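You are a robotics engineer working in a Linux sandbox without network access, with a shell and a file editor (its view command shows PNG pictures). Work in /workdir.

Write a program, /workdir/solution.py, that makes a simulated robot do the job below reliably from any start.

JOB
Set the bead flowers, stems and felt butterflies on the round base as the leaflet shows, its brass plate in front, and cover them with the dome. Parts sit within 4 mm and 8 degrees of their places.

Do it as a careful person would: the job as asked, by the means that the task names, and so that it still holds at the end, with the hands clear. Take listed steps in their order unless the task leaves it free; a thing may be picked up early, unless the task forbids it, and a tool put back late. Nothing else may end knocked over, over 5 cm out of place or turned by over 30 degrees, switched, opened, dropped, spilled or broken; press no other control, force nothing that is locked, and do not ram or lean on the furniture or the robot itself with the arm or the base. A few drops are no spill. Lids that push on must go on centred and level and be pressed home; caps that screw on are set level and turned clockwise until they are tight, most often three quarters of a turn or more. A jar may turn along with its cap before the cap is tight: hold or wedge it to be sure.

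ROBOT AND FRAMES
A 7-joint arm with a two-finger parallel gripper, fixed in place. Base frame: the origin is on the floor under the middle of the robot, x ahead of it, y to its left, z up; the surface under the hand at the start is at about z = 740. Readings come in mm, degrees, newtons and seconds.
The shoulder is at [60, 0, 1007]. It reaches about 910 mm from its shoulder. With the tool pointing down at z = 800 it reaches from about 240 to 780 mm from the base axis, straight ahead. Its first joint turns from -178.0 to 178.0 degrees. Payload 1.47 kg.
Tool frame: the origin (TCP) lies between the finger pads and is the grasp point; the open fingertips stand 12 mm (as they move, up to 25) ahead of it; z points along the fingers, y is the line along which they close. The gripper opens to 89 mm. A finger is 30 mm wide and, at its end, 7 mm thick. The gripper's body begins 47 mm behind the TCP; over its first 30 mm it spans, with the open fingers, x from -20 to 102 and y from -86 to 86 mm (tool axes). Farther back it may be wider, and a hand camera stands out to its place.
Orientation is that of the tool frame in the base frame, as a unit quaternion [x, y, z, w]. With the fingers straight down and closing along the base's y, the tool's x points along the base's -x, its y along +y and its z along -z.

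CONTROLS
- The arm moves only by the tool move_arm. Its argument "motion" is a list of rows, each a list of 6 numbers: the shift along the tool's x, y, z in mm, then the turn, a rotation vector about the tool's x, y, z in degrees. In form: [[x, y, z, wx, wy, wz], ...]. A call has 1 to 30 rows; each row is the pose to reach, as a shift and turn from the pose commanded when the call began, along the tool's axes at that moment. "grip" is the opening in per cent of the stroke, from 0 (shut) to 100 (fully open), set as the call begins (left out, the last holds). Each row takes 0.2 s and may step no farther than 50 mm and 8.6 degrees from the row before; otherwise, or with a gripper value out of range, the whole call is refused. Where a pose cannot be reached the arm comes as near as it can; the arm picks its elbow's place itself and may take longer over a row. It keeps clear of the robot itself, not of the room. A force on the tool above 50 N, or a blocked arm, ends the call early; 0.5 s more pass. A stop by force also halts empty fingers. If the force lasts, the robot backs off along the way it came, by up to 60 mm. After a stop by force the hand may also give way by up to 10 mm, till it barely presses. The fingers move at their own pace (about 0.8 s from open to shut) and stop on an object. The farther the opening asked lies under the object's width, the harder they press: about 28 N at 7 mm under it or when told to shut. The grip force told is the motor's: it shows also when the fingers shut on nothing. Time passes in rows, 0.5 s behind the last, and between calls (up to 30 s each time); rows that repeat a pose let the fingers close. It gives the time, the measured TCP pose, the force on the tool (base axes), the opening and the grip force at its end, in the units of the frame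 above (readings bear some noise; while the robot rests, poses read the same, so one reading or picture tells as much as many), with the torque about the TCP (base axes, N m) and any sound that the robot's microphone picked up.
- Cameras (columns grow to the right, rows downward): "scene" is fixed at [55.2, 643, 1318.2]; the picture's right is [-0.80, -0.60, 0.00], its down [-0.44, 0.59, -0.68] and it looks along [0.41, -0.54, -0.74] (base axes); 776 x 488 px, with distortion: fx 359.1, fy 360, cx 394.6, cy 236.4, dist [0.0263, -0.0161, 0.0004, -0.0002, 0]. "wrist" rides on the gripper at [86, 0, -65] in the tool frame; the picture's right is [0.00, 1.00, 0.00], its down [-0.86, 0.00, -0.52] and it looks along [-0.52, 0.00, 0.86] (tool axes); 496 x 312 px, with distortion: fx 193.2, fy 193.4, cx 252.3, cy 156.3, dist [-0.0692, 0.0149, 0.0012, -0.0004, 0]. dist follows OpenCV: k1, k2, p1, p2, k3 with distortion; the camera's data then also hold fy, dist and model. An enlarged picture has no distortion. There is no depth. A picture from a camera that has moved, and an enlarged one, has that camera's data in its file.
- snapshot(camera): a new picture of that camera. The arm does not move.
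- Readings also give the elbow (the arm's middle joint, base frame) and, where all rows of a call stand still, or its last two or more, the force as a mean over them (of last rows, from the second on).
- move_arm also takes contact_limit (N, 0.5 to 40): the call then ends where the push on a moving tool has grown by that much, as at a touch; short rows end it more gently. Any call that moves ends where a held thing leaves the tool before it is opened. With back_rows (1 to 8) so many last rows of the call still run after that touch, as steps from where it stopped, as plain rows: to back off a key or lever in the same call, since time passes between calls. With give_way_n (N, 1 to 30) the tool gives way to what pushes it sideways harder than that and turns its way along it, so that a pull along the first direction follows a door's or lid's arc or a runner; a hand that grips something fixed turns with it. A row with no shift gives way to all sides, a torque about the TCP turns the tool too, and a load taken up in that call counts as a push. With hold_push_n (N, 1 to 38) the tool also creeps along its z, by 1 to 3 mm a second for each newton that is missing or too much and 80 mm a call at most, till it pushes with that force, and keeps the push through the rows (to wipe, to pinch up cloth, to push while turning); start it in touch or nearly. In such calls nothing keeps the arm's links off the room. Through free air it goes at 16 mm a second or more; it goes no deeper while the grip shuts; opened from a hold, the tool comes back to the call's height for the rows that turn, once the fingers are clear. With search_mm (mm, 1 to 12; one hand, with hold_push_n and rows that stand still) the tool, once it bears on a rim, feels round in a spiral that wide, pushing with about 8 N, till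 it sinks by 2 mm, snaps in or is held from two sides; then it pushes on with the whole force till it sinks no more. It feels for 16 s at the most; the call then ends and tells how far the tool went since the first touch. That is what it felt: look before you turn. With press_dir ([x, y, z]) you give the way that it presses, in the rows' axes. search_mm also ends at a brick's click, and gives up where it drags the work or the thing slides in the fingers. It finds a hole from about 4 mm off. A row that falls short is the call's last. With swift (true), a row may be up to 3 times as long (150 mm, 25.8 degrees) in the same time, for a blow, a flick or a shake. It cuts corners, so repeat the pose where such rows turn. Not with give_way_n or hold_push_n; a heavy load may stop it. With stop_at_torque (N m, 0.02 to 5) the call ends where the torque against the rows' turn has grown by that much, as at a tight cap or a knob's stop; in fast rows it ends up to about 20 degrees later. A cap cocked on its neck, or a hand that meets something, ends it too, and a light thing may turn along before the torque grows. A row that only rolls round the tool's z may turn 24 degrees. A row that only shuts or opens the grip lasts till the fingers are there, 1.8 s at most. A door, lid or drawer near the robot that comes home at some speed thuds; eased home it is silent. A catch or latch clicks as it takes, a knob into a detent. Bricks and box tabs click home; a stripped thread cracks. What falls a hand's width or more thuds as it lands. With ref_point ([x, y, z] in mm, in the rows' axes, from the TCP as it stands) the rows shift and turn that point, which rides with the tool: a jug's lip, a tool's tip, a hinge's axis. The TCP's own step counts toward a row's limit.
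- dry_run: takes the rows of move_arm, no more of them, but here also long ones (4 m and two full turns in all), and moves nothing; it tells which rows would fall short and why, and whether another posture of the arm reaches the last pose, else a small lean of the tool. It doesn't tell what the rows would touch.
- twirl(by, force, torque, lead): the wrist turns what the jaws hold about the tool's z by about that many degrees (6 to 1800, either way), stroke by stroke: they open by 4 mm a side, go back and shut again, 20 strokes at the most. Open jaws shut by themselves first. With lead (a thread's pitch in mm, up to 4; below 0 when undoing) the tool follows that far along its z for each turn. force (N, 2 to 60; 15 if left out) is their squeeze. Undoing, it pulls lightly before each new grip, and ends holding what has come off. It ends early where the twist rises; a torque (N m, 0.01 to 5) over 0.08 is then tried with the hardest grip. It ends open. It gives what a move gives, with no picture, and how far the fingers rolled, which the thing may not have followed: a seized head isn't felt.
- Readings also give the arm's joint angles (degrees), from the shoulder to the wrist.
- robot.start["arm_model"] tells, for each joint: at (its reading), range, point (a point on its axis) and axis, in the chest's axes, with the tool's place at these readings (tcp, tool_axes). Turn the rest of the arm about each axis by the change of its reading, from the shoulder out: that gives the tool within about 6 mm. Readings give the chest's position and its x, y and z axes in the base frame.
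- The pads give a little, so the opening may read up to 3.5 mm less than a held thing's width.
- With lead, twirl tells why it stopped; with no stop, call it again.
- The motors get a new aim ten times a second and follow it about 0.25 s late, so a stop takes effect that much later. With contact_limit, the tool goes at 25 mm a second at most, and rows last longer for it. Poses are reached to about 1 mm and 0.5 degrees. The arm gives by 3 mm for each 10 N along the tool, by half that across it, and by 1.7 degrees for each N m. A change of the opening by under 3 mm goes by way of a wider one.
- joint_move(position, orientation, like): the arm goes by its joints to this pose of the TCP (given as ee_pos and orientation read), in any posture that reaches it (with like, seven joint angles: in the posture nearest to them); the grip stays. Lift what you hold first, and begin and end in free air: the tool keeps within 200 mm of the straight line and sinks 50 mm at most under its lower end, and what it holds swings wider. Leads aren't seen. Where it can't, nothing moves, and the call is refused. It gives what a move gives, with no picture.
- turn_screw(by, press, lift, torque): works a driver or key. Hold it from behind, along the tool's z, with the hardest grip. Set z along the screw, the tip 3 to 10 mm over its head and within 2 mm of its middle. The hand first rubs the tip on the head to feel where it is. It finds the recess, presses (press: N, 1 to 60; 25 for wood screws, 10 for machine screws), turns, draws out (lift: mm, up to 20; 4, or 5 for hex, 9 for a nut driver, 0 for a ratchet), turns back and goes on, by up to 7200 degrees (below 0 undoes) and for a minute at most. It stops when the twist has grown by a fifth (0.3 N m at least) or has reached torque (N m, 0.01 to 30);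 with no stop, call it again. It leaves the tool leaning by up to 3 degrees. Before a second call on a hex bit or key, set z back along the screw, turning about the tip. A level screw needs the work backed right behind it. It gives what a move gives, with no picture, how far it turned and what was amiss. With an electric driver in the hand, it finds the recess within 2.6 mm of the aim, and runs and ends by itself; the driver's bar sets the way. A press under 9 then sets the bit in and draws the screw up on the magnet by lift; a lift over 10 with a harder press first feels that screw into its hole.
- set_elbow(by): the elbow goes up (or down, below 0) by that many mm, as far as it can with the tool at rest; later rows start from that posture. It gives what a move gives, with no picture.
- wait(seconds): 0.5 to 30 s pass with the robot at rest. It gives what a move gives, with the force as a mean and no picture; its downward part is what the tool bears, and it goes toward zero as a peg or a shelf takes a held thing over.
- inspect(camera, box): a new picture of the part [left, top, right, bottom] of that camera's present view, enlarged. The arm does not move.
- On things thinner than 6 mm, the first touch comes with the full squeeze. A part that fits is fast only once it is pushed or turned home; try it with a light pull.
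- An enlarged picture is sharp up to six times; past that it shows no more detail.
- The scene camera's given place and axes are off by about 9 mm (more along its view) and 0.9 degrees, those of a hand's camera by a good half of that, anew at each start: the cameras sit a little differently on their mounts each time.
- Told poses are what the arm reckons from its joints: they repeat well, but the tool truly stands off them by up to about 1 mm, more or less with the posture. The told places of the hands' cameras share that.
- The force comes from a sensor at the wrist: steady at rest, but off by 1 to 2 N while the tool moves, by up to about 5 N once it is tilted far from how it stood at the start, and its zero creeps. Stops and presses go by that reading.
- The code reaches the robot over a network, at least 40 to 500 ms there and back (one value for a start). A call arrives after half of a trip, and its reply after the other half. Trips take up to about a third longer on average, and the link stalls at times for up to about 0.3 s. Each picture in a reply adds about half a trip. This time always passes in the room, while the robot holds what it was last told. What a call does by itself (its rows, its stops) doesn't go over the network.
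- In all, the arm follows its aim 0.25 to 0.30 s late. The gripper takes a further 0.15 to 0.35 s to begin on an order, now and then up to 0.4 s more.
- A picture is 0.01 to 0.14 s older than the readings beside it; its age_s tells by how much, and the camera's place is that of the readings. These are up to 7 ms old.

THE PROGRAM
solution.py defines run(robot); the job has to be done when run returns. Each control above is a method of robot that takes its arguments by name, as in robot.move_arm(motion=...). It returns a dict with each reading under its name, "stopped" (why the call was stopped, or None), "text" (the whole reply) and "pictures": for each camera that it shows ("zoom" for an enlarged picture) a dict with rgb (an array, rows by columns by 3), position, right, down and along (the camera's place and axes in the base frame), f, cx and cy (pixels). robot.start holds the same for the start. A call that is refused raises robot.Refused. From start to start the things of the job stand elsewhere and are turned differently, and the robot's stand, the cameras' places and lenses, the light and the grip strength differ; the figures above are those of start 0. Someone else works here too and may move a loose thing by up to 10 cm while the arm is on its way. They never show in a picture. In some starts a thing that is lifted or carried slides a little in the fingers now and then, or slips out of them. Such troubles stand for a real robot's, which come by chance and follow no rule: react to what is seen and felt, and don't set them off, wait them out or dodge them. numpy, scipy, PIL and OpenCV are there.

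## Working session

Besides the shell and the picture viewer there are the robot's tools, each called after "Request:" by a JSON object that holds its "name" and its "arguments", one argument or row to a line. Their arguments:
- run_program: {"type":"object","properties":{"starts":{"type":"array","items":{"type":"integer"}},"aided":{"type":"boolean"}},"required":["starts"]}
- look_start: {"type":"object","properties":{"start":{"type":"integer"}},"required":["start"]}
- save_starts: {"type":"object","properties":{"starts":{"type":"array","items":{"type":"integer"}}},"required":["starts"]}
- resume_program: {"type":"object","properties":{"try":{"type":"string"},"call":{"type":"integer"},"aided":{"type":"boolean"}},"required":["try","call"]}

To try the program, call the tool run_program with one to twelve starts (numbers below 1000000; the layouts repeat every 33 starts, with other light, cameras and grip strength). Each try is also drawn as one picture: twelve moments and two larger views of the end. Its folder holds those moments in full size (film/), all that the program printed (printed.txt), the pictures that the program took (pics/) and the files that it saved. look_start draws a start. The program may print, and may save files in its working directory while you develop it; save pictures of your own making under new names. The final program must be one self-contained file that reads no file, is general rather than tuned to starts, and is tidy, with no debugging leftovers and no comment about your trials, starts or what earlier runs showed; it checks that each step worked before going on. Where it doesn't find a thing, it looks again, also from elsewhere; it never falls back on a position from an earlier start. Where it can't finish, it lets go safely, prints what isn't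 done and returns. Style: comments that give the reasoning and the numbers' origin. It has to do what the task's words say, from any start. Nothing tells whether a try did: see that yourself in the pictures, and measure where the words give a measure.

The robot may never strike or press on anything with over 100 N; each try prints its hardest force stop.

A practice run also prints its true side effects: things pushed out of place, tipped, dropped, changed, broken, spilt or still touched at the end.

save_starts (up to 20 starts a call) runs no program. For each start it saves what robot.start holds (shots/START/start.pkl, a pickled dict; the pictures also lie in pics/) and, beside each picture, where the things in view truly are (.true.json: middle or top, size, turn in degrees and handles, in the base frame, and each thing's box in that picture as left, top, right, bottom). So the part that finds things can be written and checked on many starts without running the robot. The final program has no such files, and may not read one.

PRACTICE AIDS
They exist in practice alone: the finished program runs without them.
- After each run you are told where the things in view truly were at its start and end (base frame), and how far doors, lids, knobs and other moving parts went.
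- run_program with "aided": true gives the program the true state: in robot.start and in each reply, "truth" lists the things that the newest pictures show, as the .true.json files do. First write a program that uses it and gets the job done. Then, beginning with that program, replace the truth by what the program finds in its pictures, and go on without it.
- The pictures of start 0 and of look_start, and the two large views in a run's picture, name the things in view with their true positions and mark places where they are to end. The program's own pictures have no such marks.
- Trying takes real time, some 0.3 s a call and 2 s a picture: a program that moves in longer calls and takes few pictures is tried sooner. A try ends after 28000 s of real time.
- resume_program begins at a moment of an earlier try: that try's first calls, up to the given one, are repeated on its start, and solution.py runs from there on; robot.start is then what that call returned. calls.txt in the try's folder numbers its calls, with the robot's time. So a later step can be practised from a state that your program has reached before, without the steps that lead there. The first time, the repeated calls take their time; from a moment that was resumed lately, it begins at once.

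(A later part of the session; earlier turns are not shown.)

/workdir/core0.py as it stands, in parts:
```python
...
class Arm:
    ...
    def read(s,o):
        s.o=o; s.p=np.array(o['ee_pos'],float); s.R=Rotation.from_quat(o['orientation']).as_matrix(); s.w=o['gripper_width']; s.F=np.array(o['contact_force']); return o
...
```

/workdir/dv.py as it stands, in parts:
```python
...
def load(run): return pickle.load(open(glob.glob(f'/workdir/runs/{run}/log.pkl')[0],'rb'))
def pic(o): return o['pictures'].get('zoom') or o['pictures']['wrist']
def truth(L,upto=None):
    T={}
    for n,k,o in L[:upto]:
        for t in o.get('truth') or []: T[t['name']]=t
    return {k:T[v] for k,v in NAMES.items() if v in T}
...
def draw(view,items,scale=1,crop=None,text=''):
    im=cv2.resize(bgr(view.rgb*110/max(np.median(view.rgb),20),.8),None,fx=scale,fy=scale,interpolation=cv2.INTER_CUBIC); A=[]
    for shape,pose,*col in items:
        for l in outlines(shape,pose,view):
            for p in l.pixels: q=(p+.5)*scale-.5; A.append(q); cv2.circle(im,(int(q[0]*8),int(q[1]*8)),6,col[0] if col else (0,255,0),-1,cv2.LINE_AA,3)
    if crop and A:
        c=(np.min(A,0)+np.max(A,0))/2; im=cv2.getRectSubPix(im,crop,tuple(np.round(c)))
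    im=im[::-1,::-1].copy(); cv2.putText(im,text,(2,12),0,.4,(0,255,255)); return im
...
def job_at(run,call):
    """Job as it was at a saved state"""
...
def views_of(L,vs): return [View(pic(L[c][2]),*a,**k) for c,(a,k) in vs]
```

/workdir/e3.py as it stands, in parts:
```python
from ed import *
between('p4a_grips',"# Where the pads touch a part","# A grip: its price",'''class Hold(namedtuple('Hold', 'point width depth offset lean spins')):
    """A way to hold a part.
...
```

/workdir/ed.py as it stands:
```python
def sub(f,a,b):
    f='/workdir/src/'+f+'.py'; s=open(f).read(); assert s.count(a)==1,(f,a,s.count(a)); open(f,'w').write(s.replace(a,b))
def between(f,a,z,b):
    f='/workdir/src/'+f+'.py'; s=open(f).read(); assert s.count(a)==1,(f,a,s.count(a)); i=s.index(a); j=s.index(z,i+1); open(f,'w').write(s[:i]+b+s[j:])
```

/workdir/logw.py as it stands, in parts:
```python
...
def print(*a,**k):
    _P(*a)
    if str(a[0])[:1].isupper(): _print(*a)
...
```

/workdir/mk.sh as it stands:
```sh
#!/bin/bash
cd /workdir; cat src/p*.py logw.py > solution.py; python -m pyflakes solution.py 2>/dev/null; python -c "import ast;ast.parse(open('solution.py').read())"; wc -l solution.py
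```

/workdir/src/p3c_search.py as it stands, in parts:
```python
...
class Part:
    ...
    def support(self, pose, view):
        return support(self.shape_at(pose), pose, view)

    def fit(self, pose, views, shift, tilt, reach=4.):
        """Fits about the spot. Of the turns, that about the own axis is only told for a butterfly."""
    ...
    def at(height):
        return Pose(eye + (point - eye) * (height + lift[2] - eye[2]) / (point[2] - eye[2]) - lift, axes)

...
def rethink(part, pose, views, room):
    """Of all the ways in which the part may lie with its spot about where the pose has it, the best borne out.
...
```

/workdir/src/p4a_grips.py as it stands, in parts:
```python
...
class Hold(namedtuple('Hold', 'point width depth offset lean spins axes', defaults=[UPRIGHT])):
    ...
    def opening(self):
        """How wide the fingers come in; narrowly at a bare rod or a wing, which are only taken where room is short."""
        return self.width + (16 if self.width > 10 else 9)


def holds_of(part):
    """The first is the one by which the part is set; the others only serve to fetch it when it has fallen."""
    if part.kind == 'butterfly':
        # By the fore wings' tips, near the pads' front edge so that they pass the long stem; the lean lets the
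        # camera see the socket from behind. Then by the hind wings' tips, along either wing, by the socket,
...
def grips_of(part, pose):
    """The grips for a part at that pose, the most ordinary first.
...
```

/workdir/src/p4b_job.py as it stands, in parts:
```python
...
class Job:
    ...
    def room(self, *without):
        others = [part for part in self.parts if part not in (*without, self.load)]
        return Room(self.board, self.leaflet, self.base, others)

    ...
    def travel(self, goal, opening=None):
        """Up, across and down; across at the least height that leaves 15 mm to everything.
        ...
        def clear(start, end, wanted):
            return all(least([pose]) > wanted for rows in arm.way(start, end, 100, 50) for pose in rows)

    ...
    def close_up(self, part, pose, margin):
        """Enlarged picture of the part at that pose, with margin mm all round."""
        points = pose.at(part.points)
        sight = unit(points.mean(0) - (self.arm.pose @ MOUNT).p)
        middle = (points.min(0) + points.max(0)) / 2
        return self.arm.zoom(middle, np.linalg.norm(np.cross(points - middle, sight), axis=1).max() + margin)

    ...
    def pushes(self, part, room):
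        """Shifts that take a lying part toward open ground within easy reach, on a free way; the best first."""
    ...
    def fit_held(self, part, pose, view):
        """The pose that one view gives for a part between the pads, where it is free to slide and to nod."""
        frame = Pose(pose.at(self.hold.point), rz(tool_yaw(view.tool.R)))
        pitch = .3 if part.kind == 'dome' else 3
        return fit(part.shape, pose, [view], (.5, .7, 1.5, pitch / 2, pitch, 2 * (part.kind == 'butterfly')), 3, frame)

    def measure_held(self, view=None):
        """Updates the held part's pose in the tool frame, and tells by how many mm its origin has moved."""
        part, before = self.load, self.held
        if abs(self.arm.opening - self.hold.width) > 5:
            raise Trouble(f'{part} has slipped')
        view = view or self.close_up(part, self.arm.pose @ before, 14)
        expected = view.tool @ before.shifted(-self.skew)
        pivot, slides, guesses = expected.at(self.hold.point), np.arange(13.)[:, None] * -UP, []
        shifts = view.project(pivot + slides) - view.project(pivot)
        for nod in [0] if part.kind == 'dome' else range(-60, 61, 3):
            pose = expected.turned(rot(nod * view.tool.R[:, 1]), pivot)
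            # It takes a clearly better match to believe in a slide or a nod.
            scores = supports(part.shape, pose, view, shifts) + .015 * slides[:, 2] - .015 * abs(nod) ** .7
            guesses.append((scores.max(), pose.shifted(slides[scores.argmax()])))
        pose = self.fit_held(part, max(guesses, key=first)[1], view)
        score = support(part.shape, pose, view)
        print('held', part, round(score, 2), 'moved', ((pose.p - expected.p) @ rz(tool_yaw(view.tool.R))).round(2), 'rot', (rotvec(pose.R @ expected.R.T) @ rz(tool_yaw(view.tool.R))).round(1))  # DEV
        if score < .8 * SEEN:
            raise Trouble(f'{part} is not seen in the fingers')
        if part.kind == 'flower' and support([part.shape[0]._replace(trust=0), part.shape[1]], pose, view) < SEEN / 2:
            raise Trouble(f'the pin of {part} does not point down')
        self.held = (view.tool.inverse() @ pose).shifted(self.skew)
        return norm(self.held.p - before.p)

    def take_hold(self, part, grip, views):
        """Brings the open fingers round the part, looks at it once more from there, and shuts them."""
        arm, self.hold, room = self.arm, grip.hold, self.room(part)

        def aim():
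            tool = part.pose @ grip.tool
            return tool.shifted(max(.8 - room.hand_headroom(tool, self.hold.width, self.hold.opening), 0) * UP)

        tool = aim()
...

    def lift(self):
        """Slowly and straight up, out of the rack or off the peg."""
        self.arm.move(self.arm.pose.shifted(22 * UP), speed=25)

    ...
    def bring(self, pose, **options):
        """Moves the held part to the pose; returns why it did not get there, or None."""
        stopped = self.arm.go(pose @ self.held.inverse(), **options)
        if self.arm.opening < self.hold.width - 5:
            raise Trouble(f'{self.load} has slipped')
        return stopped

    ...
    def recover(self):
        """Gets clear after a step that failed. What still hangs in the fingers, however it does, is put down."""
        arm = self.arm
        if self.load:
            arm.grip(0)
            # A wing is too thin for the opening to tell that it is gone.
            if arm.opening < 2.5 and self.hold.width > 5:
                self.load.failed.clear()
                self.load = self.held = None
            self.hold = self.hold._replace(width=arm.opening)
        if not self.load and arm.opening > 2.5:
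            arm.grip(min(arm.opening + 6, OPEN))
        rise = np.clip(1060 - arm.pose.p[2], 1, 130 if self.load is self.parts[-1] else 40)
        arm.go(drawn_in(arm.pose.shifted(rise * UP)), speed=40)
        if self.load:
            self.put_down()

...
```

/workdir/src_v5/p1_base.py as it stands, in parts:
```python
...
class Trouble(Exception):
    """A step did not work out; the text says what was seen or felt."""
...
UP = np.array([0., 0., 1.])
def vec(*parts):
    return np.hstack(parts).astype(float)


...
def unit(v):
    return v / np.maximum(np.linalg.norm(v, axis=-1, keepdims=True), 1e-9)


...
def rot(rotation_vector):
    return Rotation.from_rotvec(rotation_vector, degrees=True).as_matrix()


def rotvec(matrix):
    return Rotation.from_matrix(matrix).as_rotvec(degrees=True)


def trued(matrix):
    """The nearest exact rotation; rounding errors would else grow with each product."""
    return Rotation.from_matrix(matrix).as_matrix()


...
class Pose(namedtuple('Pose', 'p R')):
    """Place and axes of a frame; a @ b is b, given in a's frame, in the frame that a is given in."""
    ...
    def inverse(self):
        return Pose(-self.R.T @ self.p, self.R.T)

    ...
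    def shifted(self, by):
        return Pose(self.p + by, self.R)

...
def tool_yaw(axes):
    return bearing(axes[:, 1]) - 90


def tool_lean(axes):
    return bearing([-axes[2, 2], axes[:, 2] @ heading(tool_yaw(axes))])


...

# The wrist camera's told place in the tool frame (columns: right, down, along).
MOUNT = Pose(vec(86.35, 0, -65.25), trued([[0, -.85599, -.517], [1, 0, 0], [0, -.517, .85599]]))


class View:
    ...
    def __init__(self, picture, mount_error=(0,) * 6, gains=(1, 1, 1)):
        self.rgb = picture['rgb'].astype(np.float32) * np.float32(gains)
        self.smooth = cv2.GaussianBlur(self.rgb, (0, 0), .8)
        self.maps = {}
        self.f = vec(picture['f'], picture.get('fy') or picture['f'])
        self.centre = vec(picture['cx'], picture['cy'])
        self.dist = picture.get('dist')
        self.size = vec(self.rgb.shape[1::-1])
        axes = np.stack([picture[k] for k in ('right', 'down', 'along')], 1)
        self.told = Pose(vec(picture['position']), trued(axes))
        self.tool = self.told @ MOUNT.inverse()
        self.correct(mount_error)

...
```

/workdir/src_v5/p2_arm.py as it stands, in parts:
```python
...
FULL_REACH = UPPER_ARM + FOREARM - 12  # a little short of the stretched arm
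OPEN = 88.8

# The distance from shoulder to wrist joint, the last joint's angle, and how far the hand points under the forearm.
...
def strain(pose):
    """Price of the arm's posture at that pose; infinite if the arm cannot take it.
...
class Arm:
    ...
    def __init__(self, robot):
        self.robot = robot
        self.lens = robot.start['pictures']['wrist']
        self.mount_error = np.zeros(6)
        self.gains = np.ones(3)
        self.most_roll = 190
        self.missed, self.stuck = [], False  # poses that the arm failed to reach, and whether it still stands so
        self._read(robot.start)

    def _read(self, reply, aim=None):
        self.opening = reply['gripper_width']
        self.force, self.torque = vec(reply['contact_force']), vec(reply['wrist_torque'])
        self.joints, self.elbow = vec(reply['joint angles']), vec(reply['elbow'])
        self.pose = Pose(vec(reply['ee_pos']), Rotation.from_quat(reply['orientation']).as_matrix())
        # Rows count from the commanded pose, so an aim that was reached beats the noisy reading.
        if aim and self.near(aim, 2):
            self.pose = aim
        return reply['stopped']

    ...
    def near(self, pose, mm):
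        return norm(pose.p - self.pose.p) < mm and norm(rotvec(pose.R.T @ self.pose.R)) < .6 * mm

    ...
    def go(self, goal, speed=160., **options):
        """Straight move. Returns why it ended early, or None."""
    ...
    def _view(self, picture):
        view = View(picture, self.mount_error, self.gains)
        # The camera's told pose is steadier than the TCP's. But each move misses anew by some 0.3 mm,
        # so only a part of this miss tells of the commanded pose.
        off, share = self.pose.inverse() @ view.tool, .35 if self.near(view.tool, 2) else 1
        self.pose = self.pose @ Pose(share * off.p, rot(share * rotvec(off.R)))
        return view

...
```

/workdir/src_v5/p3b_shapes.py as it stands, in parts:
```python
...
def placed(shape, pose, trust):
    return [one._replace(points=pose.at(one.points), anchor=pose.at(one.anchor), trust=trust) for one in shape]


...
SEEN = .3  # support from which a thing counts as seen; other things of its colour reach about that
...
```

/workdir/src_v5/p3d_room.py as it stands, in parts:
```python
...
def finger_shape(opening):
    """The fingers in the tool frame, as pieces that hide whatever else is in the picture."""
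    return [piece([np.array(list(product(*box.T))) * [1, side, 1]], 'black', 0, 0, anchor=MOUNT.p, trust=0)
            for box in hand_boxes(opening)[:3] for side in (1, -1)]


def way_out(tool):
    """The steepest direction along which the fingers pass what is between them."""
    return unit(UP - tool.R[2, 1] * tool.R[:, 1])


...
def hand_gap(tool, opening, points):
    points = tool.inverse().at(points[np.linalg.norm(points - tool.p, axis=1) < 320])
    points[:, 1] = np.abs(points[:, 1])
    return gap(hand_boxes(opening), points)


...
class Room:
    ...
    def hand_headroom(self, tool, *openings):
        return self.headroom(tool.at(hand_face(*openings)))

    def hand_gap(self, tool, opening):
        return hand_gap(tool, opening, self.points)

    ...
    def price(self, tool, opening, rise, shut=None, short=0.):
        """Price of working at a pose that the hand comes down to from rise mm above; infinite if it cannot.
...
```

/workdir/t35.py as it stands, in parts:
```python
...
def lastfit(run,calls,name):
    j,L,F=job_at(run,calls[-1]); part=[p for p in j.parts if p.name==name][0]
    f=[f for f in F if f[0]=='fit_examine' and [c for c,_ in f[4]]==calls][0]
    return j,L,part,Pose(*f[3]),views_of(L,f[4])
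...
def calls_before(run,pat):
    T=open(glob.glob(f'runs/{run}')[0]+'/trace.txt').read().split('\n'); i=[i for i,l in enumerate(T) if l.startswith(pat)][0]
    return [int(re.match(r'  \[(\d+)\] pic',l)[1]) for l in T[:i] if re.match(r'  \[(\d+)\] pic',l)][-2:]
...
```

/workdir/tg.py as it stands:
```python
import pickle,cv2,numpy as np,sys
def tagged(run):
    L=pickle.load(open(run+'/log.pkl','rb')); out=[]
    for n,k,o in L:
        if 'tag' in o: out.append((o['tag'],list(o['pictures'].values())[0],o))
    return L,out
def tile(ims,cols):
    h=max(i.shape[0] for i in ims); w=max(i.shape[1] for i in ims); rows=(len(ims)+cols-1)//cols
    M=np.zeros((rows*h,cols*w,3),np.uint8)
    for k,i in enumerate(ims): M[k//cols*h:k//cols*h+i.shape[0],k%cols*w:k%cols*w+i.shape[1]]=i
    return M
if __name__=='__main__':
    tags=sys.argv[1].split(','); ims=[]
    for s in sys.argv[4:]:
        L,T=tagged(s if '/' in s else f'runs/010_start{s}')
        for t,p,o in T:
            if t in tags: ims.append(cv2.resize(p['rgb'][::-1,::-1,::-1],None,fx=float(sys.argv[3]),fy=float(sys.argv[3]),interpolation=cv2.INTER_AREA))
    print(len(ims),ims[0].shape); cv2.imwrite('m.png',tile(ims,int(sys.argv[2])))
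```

```bash
cd /workdir && cat > e4.py <<'E'
from ed import *
sub('p1_base','''# The wrist camera's told place in the tool frame (columns: right, down, along).
MOUNT = Pose(vec(86.35, 0, -65.25), trued([[0, -.85599, -.517], [1, 0, 0], [0, -.517, .85599]]))
''','''# Roughly the wrist camera's pose in the tool frame, as the task gives it (columns: right, down, along).
MOUNT = Pose(vec(86, 0, -65), trued([[0, -.86, -.52], [1, 0, 0], [0, -.52, .86]]))
''')
sub('p1_base','''        self.tool = self.told @ MOUNT.inverse()
''','''        self.tool = None  # the tool's pose at that time, where the arm took the picture
''')
sub('p2_arm','''        self.mount_error = np.zeros(6)
''','''        self.mounts = []  # picture by picture, the camera's told pose in the tool's reading, less MOUNT
        self.mount_error = np.zeros(6)
''')
sub('p2_arm','''        self.pose = Pose(vec(reply['ee_pos']), Rotation.from_quat(reply['orientation']).as_matrix())
''','''        self.pose = self.reading = Pose(vec(reply['ee_pos']), Rotation.from_quat(reply['orientation']).as_matrix())
''')
sub('p2_arm','''        # The camera's told pose is steadier than the TCP's. But each move misses anew by some 0.3 mm,
        # so only a part of this miss tells of the commanded pose.
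''','''        # The camera's told pose is steadier than the TCP's, once many readings have told how the two go together.
        mount = (self.reading @ MOUNT).inverse() @ view.told
        self.mounts.append(vec(mount.p, rotvec(mount.R)))
        usual = np.median(self.mounts, axis=0)
        view.tool = view.told @ (MOUNT @ Pose(usual[:3], rot(usual[3:]))).inverse()
        # Each move misses anew by some 0.3 mm, so only a part of this miss tells of the commanded pose.
''')
E
python e4.py && ./mk.sh && cat > t47.py <<'E'
from dv import *
P=lambda o: Pose(vec(o['ee_pos']),Rotation.from_quat(o['orientation']).as_matrix())
OLD=Pose(vec(86.35, 0, -65.25), trued([[0, -.85599, -.517], [1, 0, 0], [0, -.517, .85599]]))
for run in ('024_start99','024_start104','024_start106','024_start108'):
    L=load(run); M=[]; out=[]
    for i,(n,k,o) in enumerate(L):
        if n in('inspect','snapshot'):
            p=pic(o); told=Pose(vec(p['position']),trued(np.stack([p[k] for k in ('right','down','along')],1)))
            m=(P(prev)@OLD).inverse()@told; M.append(vec(m.p,rotvec(m.R)))
            if len(M) in(5,20,30,60,120): out.append(np.median(M,0).round(2).tolist())
        elif 'ee_pos' in o: prev=o
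    print(run,'ee_pos' in L[3][2],np.std(M,0).round(2)); [print('  ',o) for o in out]
E
python t47.py
cat > t48.py <<'E'
from t35 import *
from collections import Counter
run,name,pat='024_start110','orange','examine the orange butterfly [0.57 0.75]'
calls=calls_before(run,pat); j,L,part,pose,views=lastfit(run,calls,name); part.pose=pose=rethink(part,pose,views,j.room()); j.load=None; room=j.room(part)
print(pose.p.round(),j.board.inverse().at(pose.p).round(), pose.tilt, pose.R.round(2),j.board.inverse().at(j.leaflet.p).round(), truth(L,calls[-1]).get(name))
C=Counter()
for grip in grips_of(part,pose):
    tool=pose@grip.tool
    if strain(tool)==np.inf: r='reach'
    elif strain(tool.shifted(30*UP))==np.inf: r='reach2'
    elif .8-room.hand_headroom(tool,grip.hold.opening,grip.hold.width)>1.5: r='floor'
    elif room.price(tool,grip.hold.opening,30,grip.hold.width,1.5)==np.inf: r='gap'
    elif hand_gap(grip.tool,grip.hold.width+3,part.body)<0: r='self'
    else: r='ok'
    C[grip.hold.width,r]+=1
print(sorted(C.items())); print(len(j.pushes(part,room)))
cv2.imwrite('m.png',tile([draw(v,[(part.shape,pose)],1) for v in views],2))
E
python t48.py
```

```text
2215 solution.py
024_start99 False [0.38 0.32 0.29 0.08 0.07 0.08]
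   [-0.52, 0.1, 0.03, -0.01, 0.12, 0.05]
   [0.21, 0.18, 0.1, 0.07, -0.04, -0.05]
   [0.04, 0.07, 0.13, 0.03, -0.04, -0.05]
   [0.03, 0.0, 0.01, -0.02, -0.02, -0.03]
   [0.05, 0.0, -0.02, -0.02, -0.02, -0.02]
024_start104 False [0.34 0.31 0.24 0.07 0.07 0.07]
   [-0.48, -0.1, 0.29, 0.06, -0.0, 0.04]
   [0.02, 0.23, 0.17, 0.01, -0.07, -0.07]
   [0.0, 0.11, 0.16, 0.01, -0.05, -0.02]
   [0.03, 0.11, 0.16, -0.0, -0.02, -0.02]
   [-0.03, 0.1, 0.06, 0.0, -0.02, -0.02]
024_start106 False [0.37 0.34 0.31 0.07 0.05 0.06]
   [-0.06, -0.22, -0.33, 0.02, 0.01, -0.13]
   [-0.01, 0.3, 0.27, 0.04, 0.06, -0.03]
   [0.15, 0.23, -0.02, 0.02, 0.05, -0.05]
   [0.19, 0.27, 0.06, 0.03, 0.06, -0.06]
   [0.17, 0.16, -0.05, 0.01, 0.05, -0.05]
024_start108 False [0.42 0.36 0.39 0.06 0.05 0.07]
   [0.38, -0.54, -0.07, -0.01, -0.03, -0.03]
   [-0.31, 0.06, 0.02, -0.05, -0.01, 0.0]
   [-0.17, 0.06, 0.02, -0.04, -0.01, 0.0]
   [-0.1, 0.12, 0.03, -0.03, -0.01, 0.02]
   [0.04, 0.12, 0.04, -0.03, -0.02, 0.02]
[348. 807. 756.] [-299.  155.    6.] 67.87953429465952 [[ 0.98 -0.19  0.04]
 [ 0.04  0.38  0.93]
 [-0.19 -0.91  0.38]] [ 48. 183. -10.] {'name': 'orange felt butterfly', 'centre': [348.0, 823.0, 762.0], 'size': [62.0, 48.0, 34.0], 'yaw': 4.0, 'tilt': 66, 'foot_top_z': [727.0, 798.0]}
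[((4, 'reach'), 340), ((13.6, 'floor'), 3), ((13.6, 'reach'), 167), ((50.5, 'reach'), 170), ((61.5, 'reach'), 170)]
48
```

View /workdir/m.png

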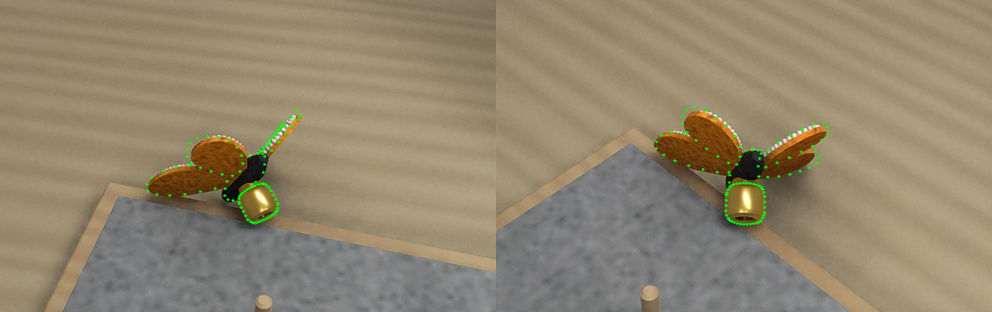

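```bash
cd /workdir && for r in runs/024_*; do echo "-- $r"; grep -v '^  \[' $r/trace.txt | grep  "^grip.*butterfly \(4\|13.6\|46.8\|50.5\) \|^nudge\|^put down\|^Trouble\|^Lean" | grep -v "held thing left" | cut -c1-110; done
```

```text
-- runs/024_start100
put down the orange butterfly [159. 592. 751.] 0 -16.4
grip the blue butterfly 50.5 yaw -130 lean 0 own -52 [ 6.   0.  17.5]
put down the blue butterfly [222. 613. 751.] 0 -10.0
put down the blue butterfly [179. 570. 751.] 0 -19.9
grip the purple butterfly 46.8 yaw -223 lean 0 own -53 [-0.   0.  14.1]
put down the purple butterfly [180. 570. 751.] 0 -11.1
-- runs/024_start101
grip the orange butterfly 50.5 yaw -98 lean -43 own -110 [10.5  0.  19.5]
put down the orange butterfly [217. 666. 755.] 50 -9.3
grip the orange butterfly 50.5 yaw -190 lean 0 own -53 [-0.   0.  17.5]
put down the orange butterfly [209. 643. 751.] 0 -14.8
grip the blue butterfly 13.6 yaw -29 lean 36 own -144 [ 6.  0. 21.]
put down the blue butterfly [319. 558. 779.] 84 -7.9
grip the blue butterfly 46.8 yaw -198 lean 12 own -42 [ 0.   0.  14.1]
put down the blue butterfly [294. 685. 751.] 0 -11.4
grip the purple butterfly 50.5 yaw -139 lean -18 own -70 [ 0.   0.  17.5]
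put down the purple butterfly [291. 684. 752.] 10 -16.9
-- runs/024_start102
Trouble: the pink flower is not between the fingers
put down the pink flower [129. 511. 772.] 107 1.6
put down the pink flower [147. 528. 763.] 84 7.1
put down the pink flower [174. 519. 753.] 56 -2.2
put down the orange butterfly [160. 520. 751.] 0 -20.3
grip the blue butterfly 4 yaw -97 lean 0 own 5 [10.5  0.  21.6]
put down the blue butterfly [230. 527. 764.] 63 -42.7
grip the blue butterfly 46.8 yaw -62 lean 0 own -54 [ 0.   0.  14.1]
put down the blue butterfly [224. 542. 751.] 0 -10.7
grip the blue butterfly 13.6 yaw -13 lean 36 own -139 [ 0.  0. 21.]
put down the blue butterfly [208. 546. 768.] 79 -3.0
put down the blue butterfly [225. 541. 751.] 0 -20.1
nudge the purple butterfly [-21.  21.   0.] 4.4 -225 0
grip the purple butterfly 13.6 yaw 45 lean 0 own -142 [ 6.  0. 21.]
put down the purple butterfly [208. 546. 770.] 82 1.3
put down the purple butterfly [225. 542. 751.] 0 -20.6
-- runs/024_start103
Trouble: a move ended early (it fell short)
Trouble: a move ended early (it fell short)
Trouble: a move ended early (it fell short)
-- runs/024_start104
grip the orange butterfly 46.8 yaw -12 lean 0 own -54 [ 0.   0.  14.1]
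put down the orange butterfly [166. 598. 751.] 0 -10.7
grip the blue butterfly 46.8 yaw -217 lean 0 own -54 [ 0.   0.  14.1]
put down the blue butterfly [145. 534. 751.] 0 -10.9
grip the purple butterfly 13.6 yaw -127 lean -18 own -162 [ 0.  0. 21.]
put down the purple butterfly [128. 535. 781.] 102 -13.0
grip the purple butterfly 50.5 yaw -203 lean 0 own -52 [ 0.   0.  17.5]
put down the purple butterfly [145. 534. 751.] 0 -14.9
-- runs/024_start105
grip the orange butterfly 46.8 yaw -26 lean 0 own -54 [-0.   0.  14.1]
put down the orange butterfly [166. 598. 751.] 0 -10.6
grip the blue butterfly 13.6 yaw -121 lean 30 own -146 [-0. -0. 21.]
put down the blue butterfly [131. 543. 772.] 86 -5.6
put down the blue butterfly [167. 555. 751.] 0 -20.2
grip the purple butterfly 4 yaw -27 lean -1 own -49 [-0.   0.  18.6]
Trouble: the purple butterfly is not between the fingers
grip the purple butterfly 4 yaw -207 lean 1 own 49 [ 0.  -0.  18.6]
put down the purple butterfly [177. 566. 771.] 64 -33.8
grip the purple butterfly 46.8 yaw -161 lean 0 own -54 [ 0.  -0.  14.1]
put down the purple butterfly [188. 577. 751.] 0 -11.0
-- runs/024_start106
grip the orange butterfly 13.6 yaw -56 lean 12 own -164 [-0.  0. 21.]
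put down the orange butterfly [214. 589. 780.] 104 -12.0
grip the orange butterfly 13.6 yaw 5 lean 36 own -148 [ 0.  0. 21.]
put down the orange butterfly [213. 589. 774.] 89 -7.4
grip the orange butterfly 50.5 yaw -181 lean 0 own -52 [-0.   0.  17.5]
put down the orange butterfly [209. 569. 751.] 0 -14.5
grip the blue butterfly 46.8 yaw -22 lean 18 own -36 [10.5  0.  20.1]
put down the blue butterfly [294. 611. 751.] 0 -10.3
grip the purple butterfly 50.5 yaw -90 lean -19 own -70 [ 0.   0.  17.5]
put down the purple butterfly [291. 611. 752.] 10 -17.1
-- runs/024_start107
grip the orange butterfly 4 yaw -106 lean -18 own -13 [ 0.   0.  18.6]
put down the orange butterfly [105. 587. 764.] 63 -36.8
grip the orange butterfly 46.8 yaw -73 lean 0 own -54 [ 0.   0.  14.1]
put down the orange butterfly [101. 602. 750.] 0 -10.6
grip the blue butterfly 46.8 yaw -77 lean 6 own -59 [ 0.   0.  14.1]
put down the blue butterfly [143. 603. 750.] 0 -10.6
grip the purple butterfly 50.5 yaw -81 lean -13 own -64 [ 6.   0.  17.5]
put down the purple butterfly [185. 645. 750.] 0 -4.9
-- runs/024_start108
grip the orange butterfly 4 yaw -98 lean -42 own -36 [ 0.   0.  18.6]
Trouble: the orange butterfly is not between the fingers
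grip the orange butterfly 4 yaw 82 lean 36 own 30 [ 0.   0.  18.6]
put down the orange butterfly [244. 586. 765.] 63 -26.3
grip the orange butterfly 46.8 yaw -243 lean 0 own -55 [ 0.   0.  14.1]
put down the orange butterfly [271. 508. 751.] 0 -10.8
grip the blue butterfly 46.8 yaw -24 lean 0 own -55 [-10.5   0.   20.1]
put down the blue butterfly [250. 572. 751.] 0 -22.6
grip the blue butterfly 46.8 yaw -31 lean 18 own -36 [-10.5   0.   20.1]
put down the blue butterfly [187. 720. 751.] 0 -23.4
grip the purple butterfly 46.8 yaw -142 lean -24 own -94 [ 0.   0.  14.1]
put down the purple butterfly [135. 676. 755.] 34 -21.6
grip the purple butterfly 46.8 yaw -169 lean 0 own -54 [ 0.   0.  14.1]
put down the purple butterfly [187. 720. 751.] 0 -11.0
-- runs/024_start109
grip the orange butterfly 13.6 yaw 35 lean 24 own -151 [-6.  0. 21.]
put down the orange butterfly [ 71. 590. 774.] 91 -12.8
put down the orange butterfly [131. 634. 751.] 0 -20.3
put down the blue butterfly [152. 612. 751.] 0 -20.9
grip the purple butterfly 50.5 yaw -89 lean -1 own -47 [ 0.  -0.  17.5]
put down the purple butterfly [152. 612. 751.] 0 -15.4
-- runs/024_start110
Trouble: the hand has no room to take the orange butterfly
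Trouble: the hand has no room to take the orange butterfly
Trouble: the hand has no room to take the orange butterfly
Trouble: the hand has no room to take the orange butterfly
Trouble: the hand has no room to take the orange butterfly
Trouble: the hand has no room to take the orange butterfly
grip the blue butterfly 46.8 yaw -23 lean -6 own -60 [-10.5   0.   20.1]
put down the blue butterfly [322. 572. 751.] 0 -23.2
grip the purple butterfly 4 yaw -123 lean -24 own -18 [ 0.  -0.  18.6]
Trouble: the purple butterfly is not between the fingers
grip the purple butterfly 4 yaw 57 lean 36 own 31 [-0.   0.  18.6]
put down the purple butterfly [209. 664. 764.] 63 -33.4
grip the purple butterfly 46.8 yaw -122 lean 0 own -54 [-0.   0.  14.1]
put down the purple butterfly [323. 571. 751.] 0 -10.6
-- runs/024_start99
grip the orange butterfly 4 yaw -14 lean -1 own -65 [ 0.   0.  18.6]
Trouble: the orange butterfly is not between the fingers
grip the orange butterfly 4 yaw -198 lean -5 own 59 [ 0.   0.  18.6]
put down the orange butterfly [294. 449. 773.] 67 -17.7
grip the orange butterfly 46.8 yaw -94 lean 0 own -54 [-0.   0.  14.1]
put down the orange butterfly [181. 611. 751.] 0 -11.1
grip the blue butterfly 50.5 yaw -152 lean 0 own -52 [ 0.   0.  17.5]
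put down the blue butterfly [181. 569. 751.] 0 -14.4
grip the purple butterfly 50.5 yaw -82 lean -2 own -44 [-10.5   0.   19.5]
put down the purple butterfly [223. 612. 751.] 0 -24.2
```

```bash
cd /workdir && grep -h -A8 "^grip the .* butterfly 4 " runs/024_*/trace.txt | grep "^grip\|^beside\|w=" | cut -c1-130 | grep -v "move [1-9][0-9]* .*w=\(7\|13\|12\)" | head -50; cat > t49.py <<'E'
from t35 import *
ims=[]
for run in ('024_start105','024_start108','024_start110','024_start99'):
    T=open(f'runs/{run}/trace.txt').read().split('\n'); i=[i for i,l in enumerate(T) if 'not between' in l][0]
    c=[int(re.match(r'  \[(\d+)\] pic',l)[1]) for l in T[:i] if re.match(r'  \[(\d+)\] pic',l)][-1]
    j,L,F=job_at(run,c); f=[f for f in F if f[0]=='fit_take_hold' and f[4][-1][0]==c][0]
    name=T[i].split()[2]; part=[p for p in j.parts if p.name==name][0]; pose=Pose(*f[3]); v=views_of(L,f[4])[-1]
    tool=v.told@MOUNT.inverse()
    sh=part.shape+placed(finger_shape(13),pose.inverse()@tool,0)
    print(run,part.support(pose,v),support(sh,pose,v))
    ims.append(draw(v,[(sh,pose)],1))
cv2.imwrite('m.png',tile(ims,2))
E
python t49.py
```

```text
grip the blue butterfly 4 yaw -97 lean 0 own 5 [10.5  0.  21.6]
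beside the blue butterfly 0.47 [-0.08  0.08  0.18] 54.0
  [406] move 1 t=802.6 p=[366.4, 449.0, 813.4] F=[-0.1, 0.5, -0.7] w=2.8 j=[48, 28, 5, 105, 6, 52, -34] grip=0.0 
  [407] move 7 t=804.7 p=[365.7, 450.1, 835.4] F=[0.1, 0.6, -1.0] w=2.8 j=[48, 26, 6, 104, 6, 55, -33] 
  [408] move 4 t=818.0 p=[366.2, 449.7, 877.7] F=[0.1, 0.5, -1.2] w=2.8 j=[48, 23, 6, 102, 6, 60, -33] 
grip the purple butterfly 4 yaw -27 lean -1 own -49 [-0.   0.  18.6]
beside the purple butterfly 0.21 [-0.07  0.12  0.32] 59.0
  [401] move 1 t=742.6 p=[380.7, 555.4, 791.4] F=[-0.4, -0.2, -0.2] w=18.8 j=[53, 37, 8, 101, -5, 28, -91] grip=21.2 
  [402] move 7 t=744.6 p=[381.3, 555.4, 831.2] F=[-0.4, 0.0, 0.0] w=18.8 j=[52, 33, 9, 100, -5, 33, -91] 
grip the purple butterfly 4 yaw -207 lean 1 own 49 [ 0.  -0.  18.6]
beside the purple butterfly 0.34 [-0.1   0.2   0.37] 59.1
  [412] move 1 t=769.0 p=[381.1, 556.0, 791.3] F=[-0.2, 0.1, 0.0] w=3.2 j=[79, 40, -22, 99, 28, 32, 68] grip=0.0 
  [413] move 7 t=771.0 p=[380.2, 556.3, 813.1] F=[-0.1, 0.0, -0.5] w=3.2 j=[80, 37, -23, 99, 27, 35, 70] 
grip the orange butterfly 4 yaw -106 lean -18 own -13 [ 0.   0.  18.6]
beside the orange butterfly 0.26 [ 0.08  0.01 -0.03] 54.2
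  [312] move 1 t=588.3 p=[265.8, 738.2, 807.9] F=[0.3, -0.3, -0.1] w=2.9 j=[69, 60, 6, 59, 6, 44, -5] grip=0.0 
  [313] move 7 t=590.5 p=[266.0, 738.6, 829.6] F=[-0.3, -0.3, -0.2] w=2.9 j=[69, 58, 6, 58, 6, 46, -5] 
grip the orange butterfly 4 yaw -98 lean -42 own -36 [ 0.   0.  18.6]
beside the orange butterfly 0.17 [-0.1  -0.25  0.28] 53.8
  [254] move 1 t=499.3 p=[268.7, 809.0, 804.8] F=[0.2, -0.3, 0.3] w=18.9 j=[74, 68, 2, 54, 32, 19, -32] grip=21.2 
grip the orange butterfly 4 yaw 82 lean 36 own 30 [ 0.   0.  18.6]
beside the orange butterfly 0.55 [-0.34 -0.69  0.89] 54.3
  [266] move 1 t=533.8 p=[267.7, 808.5, 807.1] F=[0.4, -0.3, 0.4] w=2.9 j=[84, 73, -24, 44, 54, 36, 147] grip=0.0 
  [267] move 7 t=536.0 p=[267.4, 807.7, 828.9] F=[0.5, -0.3, 0.3] w=3.2 j=[84, 70, -24, 46, 54, 37, 148] 
grip the purple butterfly 4 yaw -123 lean -24 own -18 [ 0.  -0.  18.6]
beside the purple butterfly 0.23 [ 0.01  0.02 -0.01] 54.0
grip the purple butterfly 4 yaw 57 lean 36 own 31 [-0.   0.  18.6]
beside the purple butterfly 0.71 [ 0.01  0.08 -0.09] 53.9
  [394] move 1 t=938.4 p=[436.0, 685.3, 806.9] F=[0.1, -0.4, 0.3] w=2.7 j=[52, 57, 14, 72, -54, 23, -139] grip=0.0 
  [395] move 7 t=940.6 p=[436.3, 686.0, 828.3] F=[-0.1, -0.4, 0.2] w=3.1 j=[51, 55, 16, 73, -53, 25, -141] 
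  [396] set_ 0 t=954.7 p=[436.2, 686.1, 828.5] F=[0.2, -0.4, 0.5] w=3.1 j=[58, 53, 5, 74, -40, 21, -147] by=300 
grip the orange butterfly 4 yaw -14 lean -1 own -65 [ 0.   0.  18.6]
beside the orange butterfly 0.15 [-0.72 -0.35  0.67] 65.1
grip the orange butterfly 4 yaw -198 lean -5 own 59 [ 0.   0.  18.6]
beside the orange butterfly 0.52 [-2.52 -0.56  2.78] 65.4
024_start105 0.21327876642268773 0.35642809805770714
024_start108 0.16695190505124627 0.31718607868999243
024_start110 0.2297035477056605 0.38580536903134627
024_start99 0.1473696629265524 0.17557804217484468
```

View /workdir/m.png

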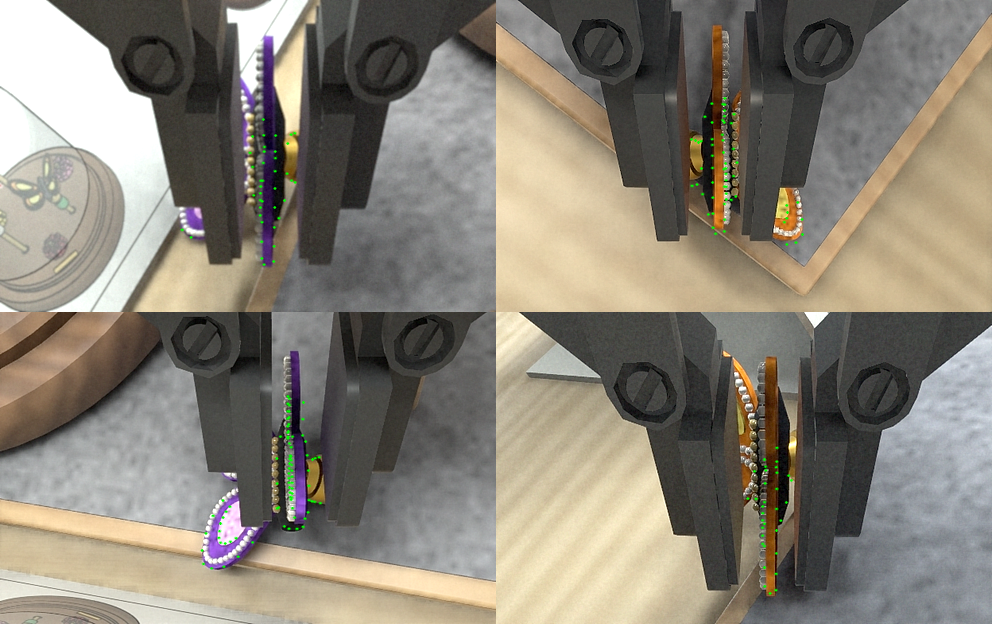

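```bash
cd /workdir && cat > e4.py <<'E'
from ed import *
sub('p4a_grips','''        return self.width + (16 if self.width > 10 else 9)
''','''        return self.width + (16 if self.width > 10 else 9)

    @property
    def least(self):
        """Under this opening the part is gone, since the pads give by 3.5 mm at the most."""
        return max(self.width - 5, EMPTY)
''')
sub('p2_arm','''OPEN = 88.8
''','''OPEN, EMPTY = 88.8, 1.5  # the widest opening, and half that on the thinnest thing here, a wing
''')
between('p4b_job','    def take_hold(','    def lift(','''    def look_between(self, part, views):
        """Measures the part once more, with the open fingers round it."""
        beside, before = self.close_up(part, part.pose, 8), part.pose
        part.pose = part.fit(before, views + [beside], 2, 1, 3)
        print('beside', part, round(part.support(part.pose, beside), 2), (part.pose.at(part.spot) - before.at(part.spot)).round(2), round(part.pose.tilt, 1))  # DEV
        if part.support(part.pose, beside) < .8 * SEEN:
            raise Trouble(f'{part} is not between the fingers')
        # One view tells distance by size alone. What it makes of a butterfly's known pose is its bias, to be taken off.
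        sight = unit(part.pose.at(part.spot) - beside.eye.p)
        bias = (self.fit_held(part, part.pose, beside).at(part.spot) - part.pose.at(part.spot)) @ sight
        self.skew = -bias * sight @ beside.tool.R * (part.kind == 'butterfly')

    def take_hold(self, part, grip, views):
        """Brings the open fingers round the part, mends their place, and shuts them."""
        arm, self.hold, room = self.arm, grip.hold, self.room(part)

        def aim():
            tool = part.pose @ grip.tool
            return tool.shifted(max(.8 - room.hand_headroom(tool, self.hold.width, self.hold.opening), 0) * UP)

        tool = aim()
        part.failed.append(tool)
        print('grip', part, self.hold.width, 'yaw', round(tool_yaw(tool.R)), 'lean', round(tool_lean(tool.R)), 'own', round(grip.lean), (grip.tool.inverse().at(self.hold.point)).round(1))  # DEV
        rise = ((part.pose.at(part.body) - part.pose.at(self.hold.point)) @ way_out(tool)).max() + 18
        self.travel(tool.shifted(rise * way_out(tool)), self.hold.opening)
        if arm.go(tool, speed=25, contact_limit=4) and not arm.near(tool, 2.5):
            raise Trouble(f'the fingers met something beside {part}')
        if self.hold.width > 5:  # round a wing, the fingers hide all the rest
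            self.look_between(part, views)
        if not arm.near(aim(), .7):
            arm.go(aim(), speed=15, contact_limit=4)
        arm.grip(0)
        if not self.hold.least < arm.opening < self.hold.width + 3:
            raise Trouble(f'the fingers shut to {arm.opening} mm on {part}, which is {self.hold.width} mm wide')
        self.load, self.held = part, arm.pose.inverse() @ part.pose

''')
sub('p4b_job','''        if abs(self.arm.opening - self.hold.width) > 5:
''','''        if not self.hold.least < self.arm.opening < self.hold.width + 5:
''')
sub('p4b_job','''        if self.arm.opening < self.hold.width - 5:
''','''        if self.arm.opening < self.hold.least:
''')
sub('p4b_job','''            # A wing is too thin for the opening to tell that it is gone.
            if arm.opening < 2.5 and self.hold.width > 5:
                self.load.failed.clear()
                self.load = self.held = None
            self.hold = self.hold._replace(width=arm.opening)
        if not self.load and arm.opening > 2.5:
''','''            self.hold = self.hold._replace(width=arm.opening)
            if arm.opening < EMPTY:
                self.load.failed.clear()
                self.load = self.held = None
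        if not self.load and arm.opening > EMPTY:
''')
E
python e4.py && ./mk.sh && rm -f drops.txt && cp -r src src_v6
```

```text
2224 solution.py
```

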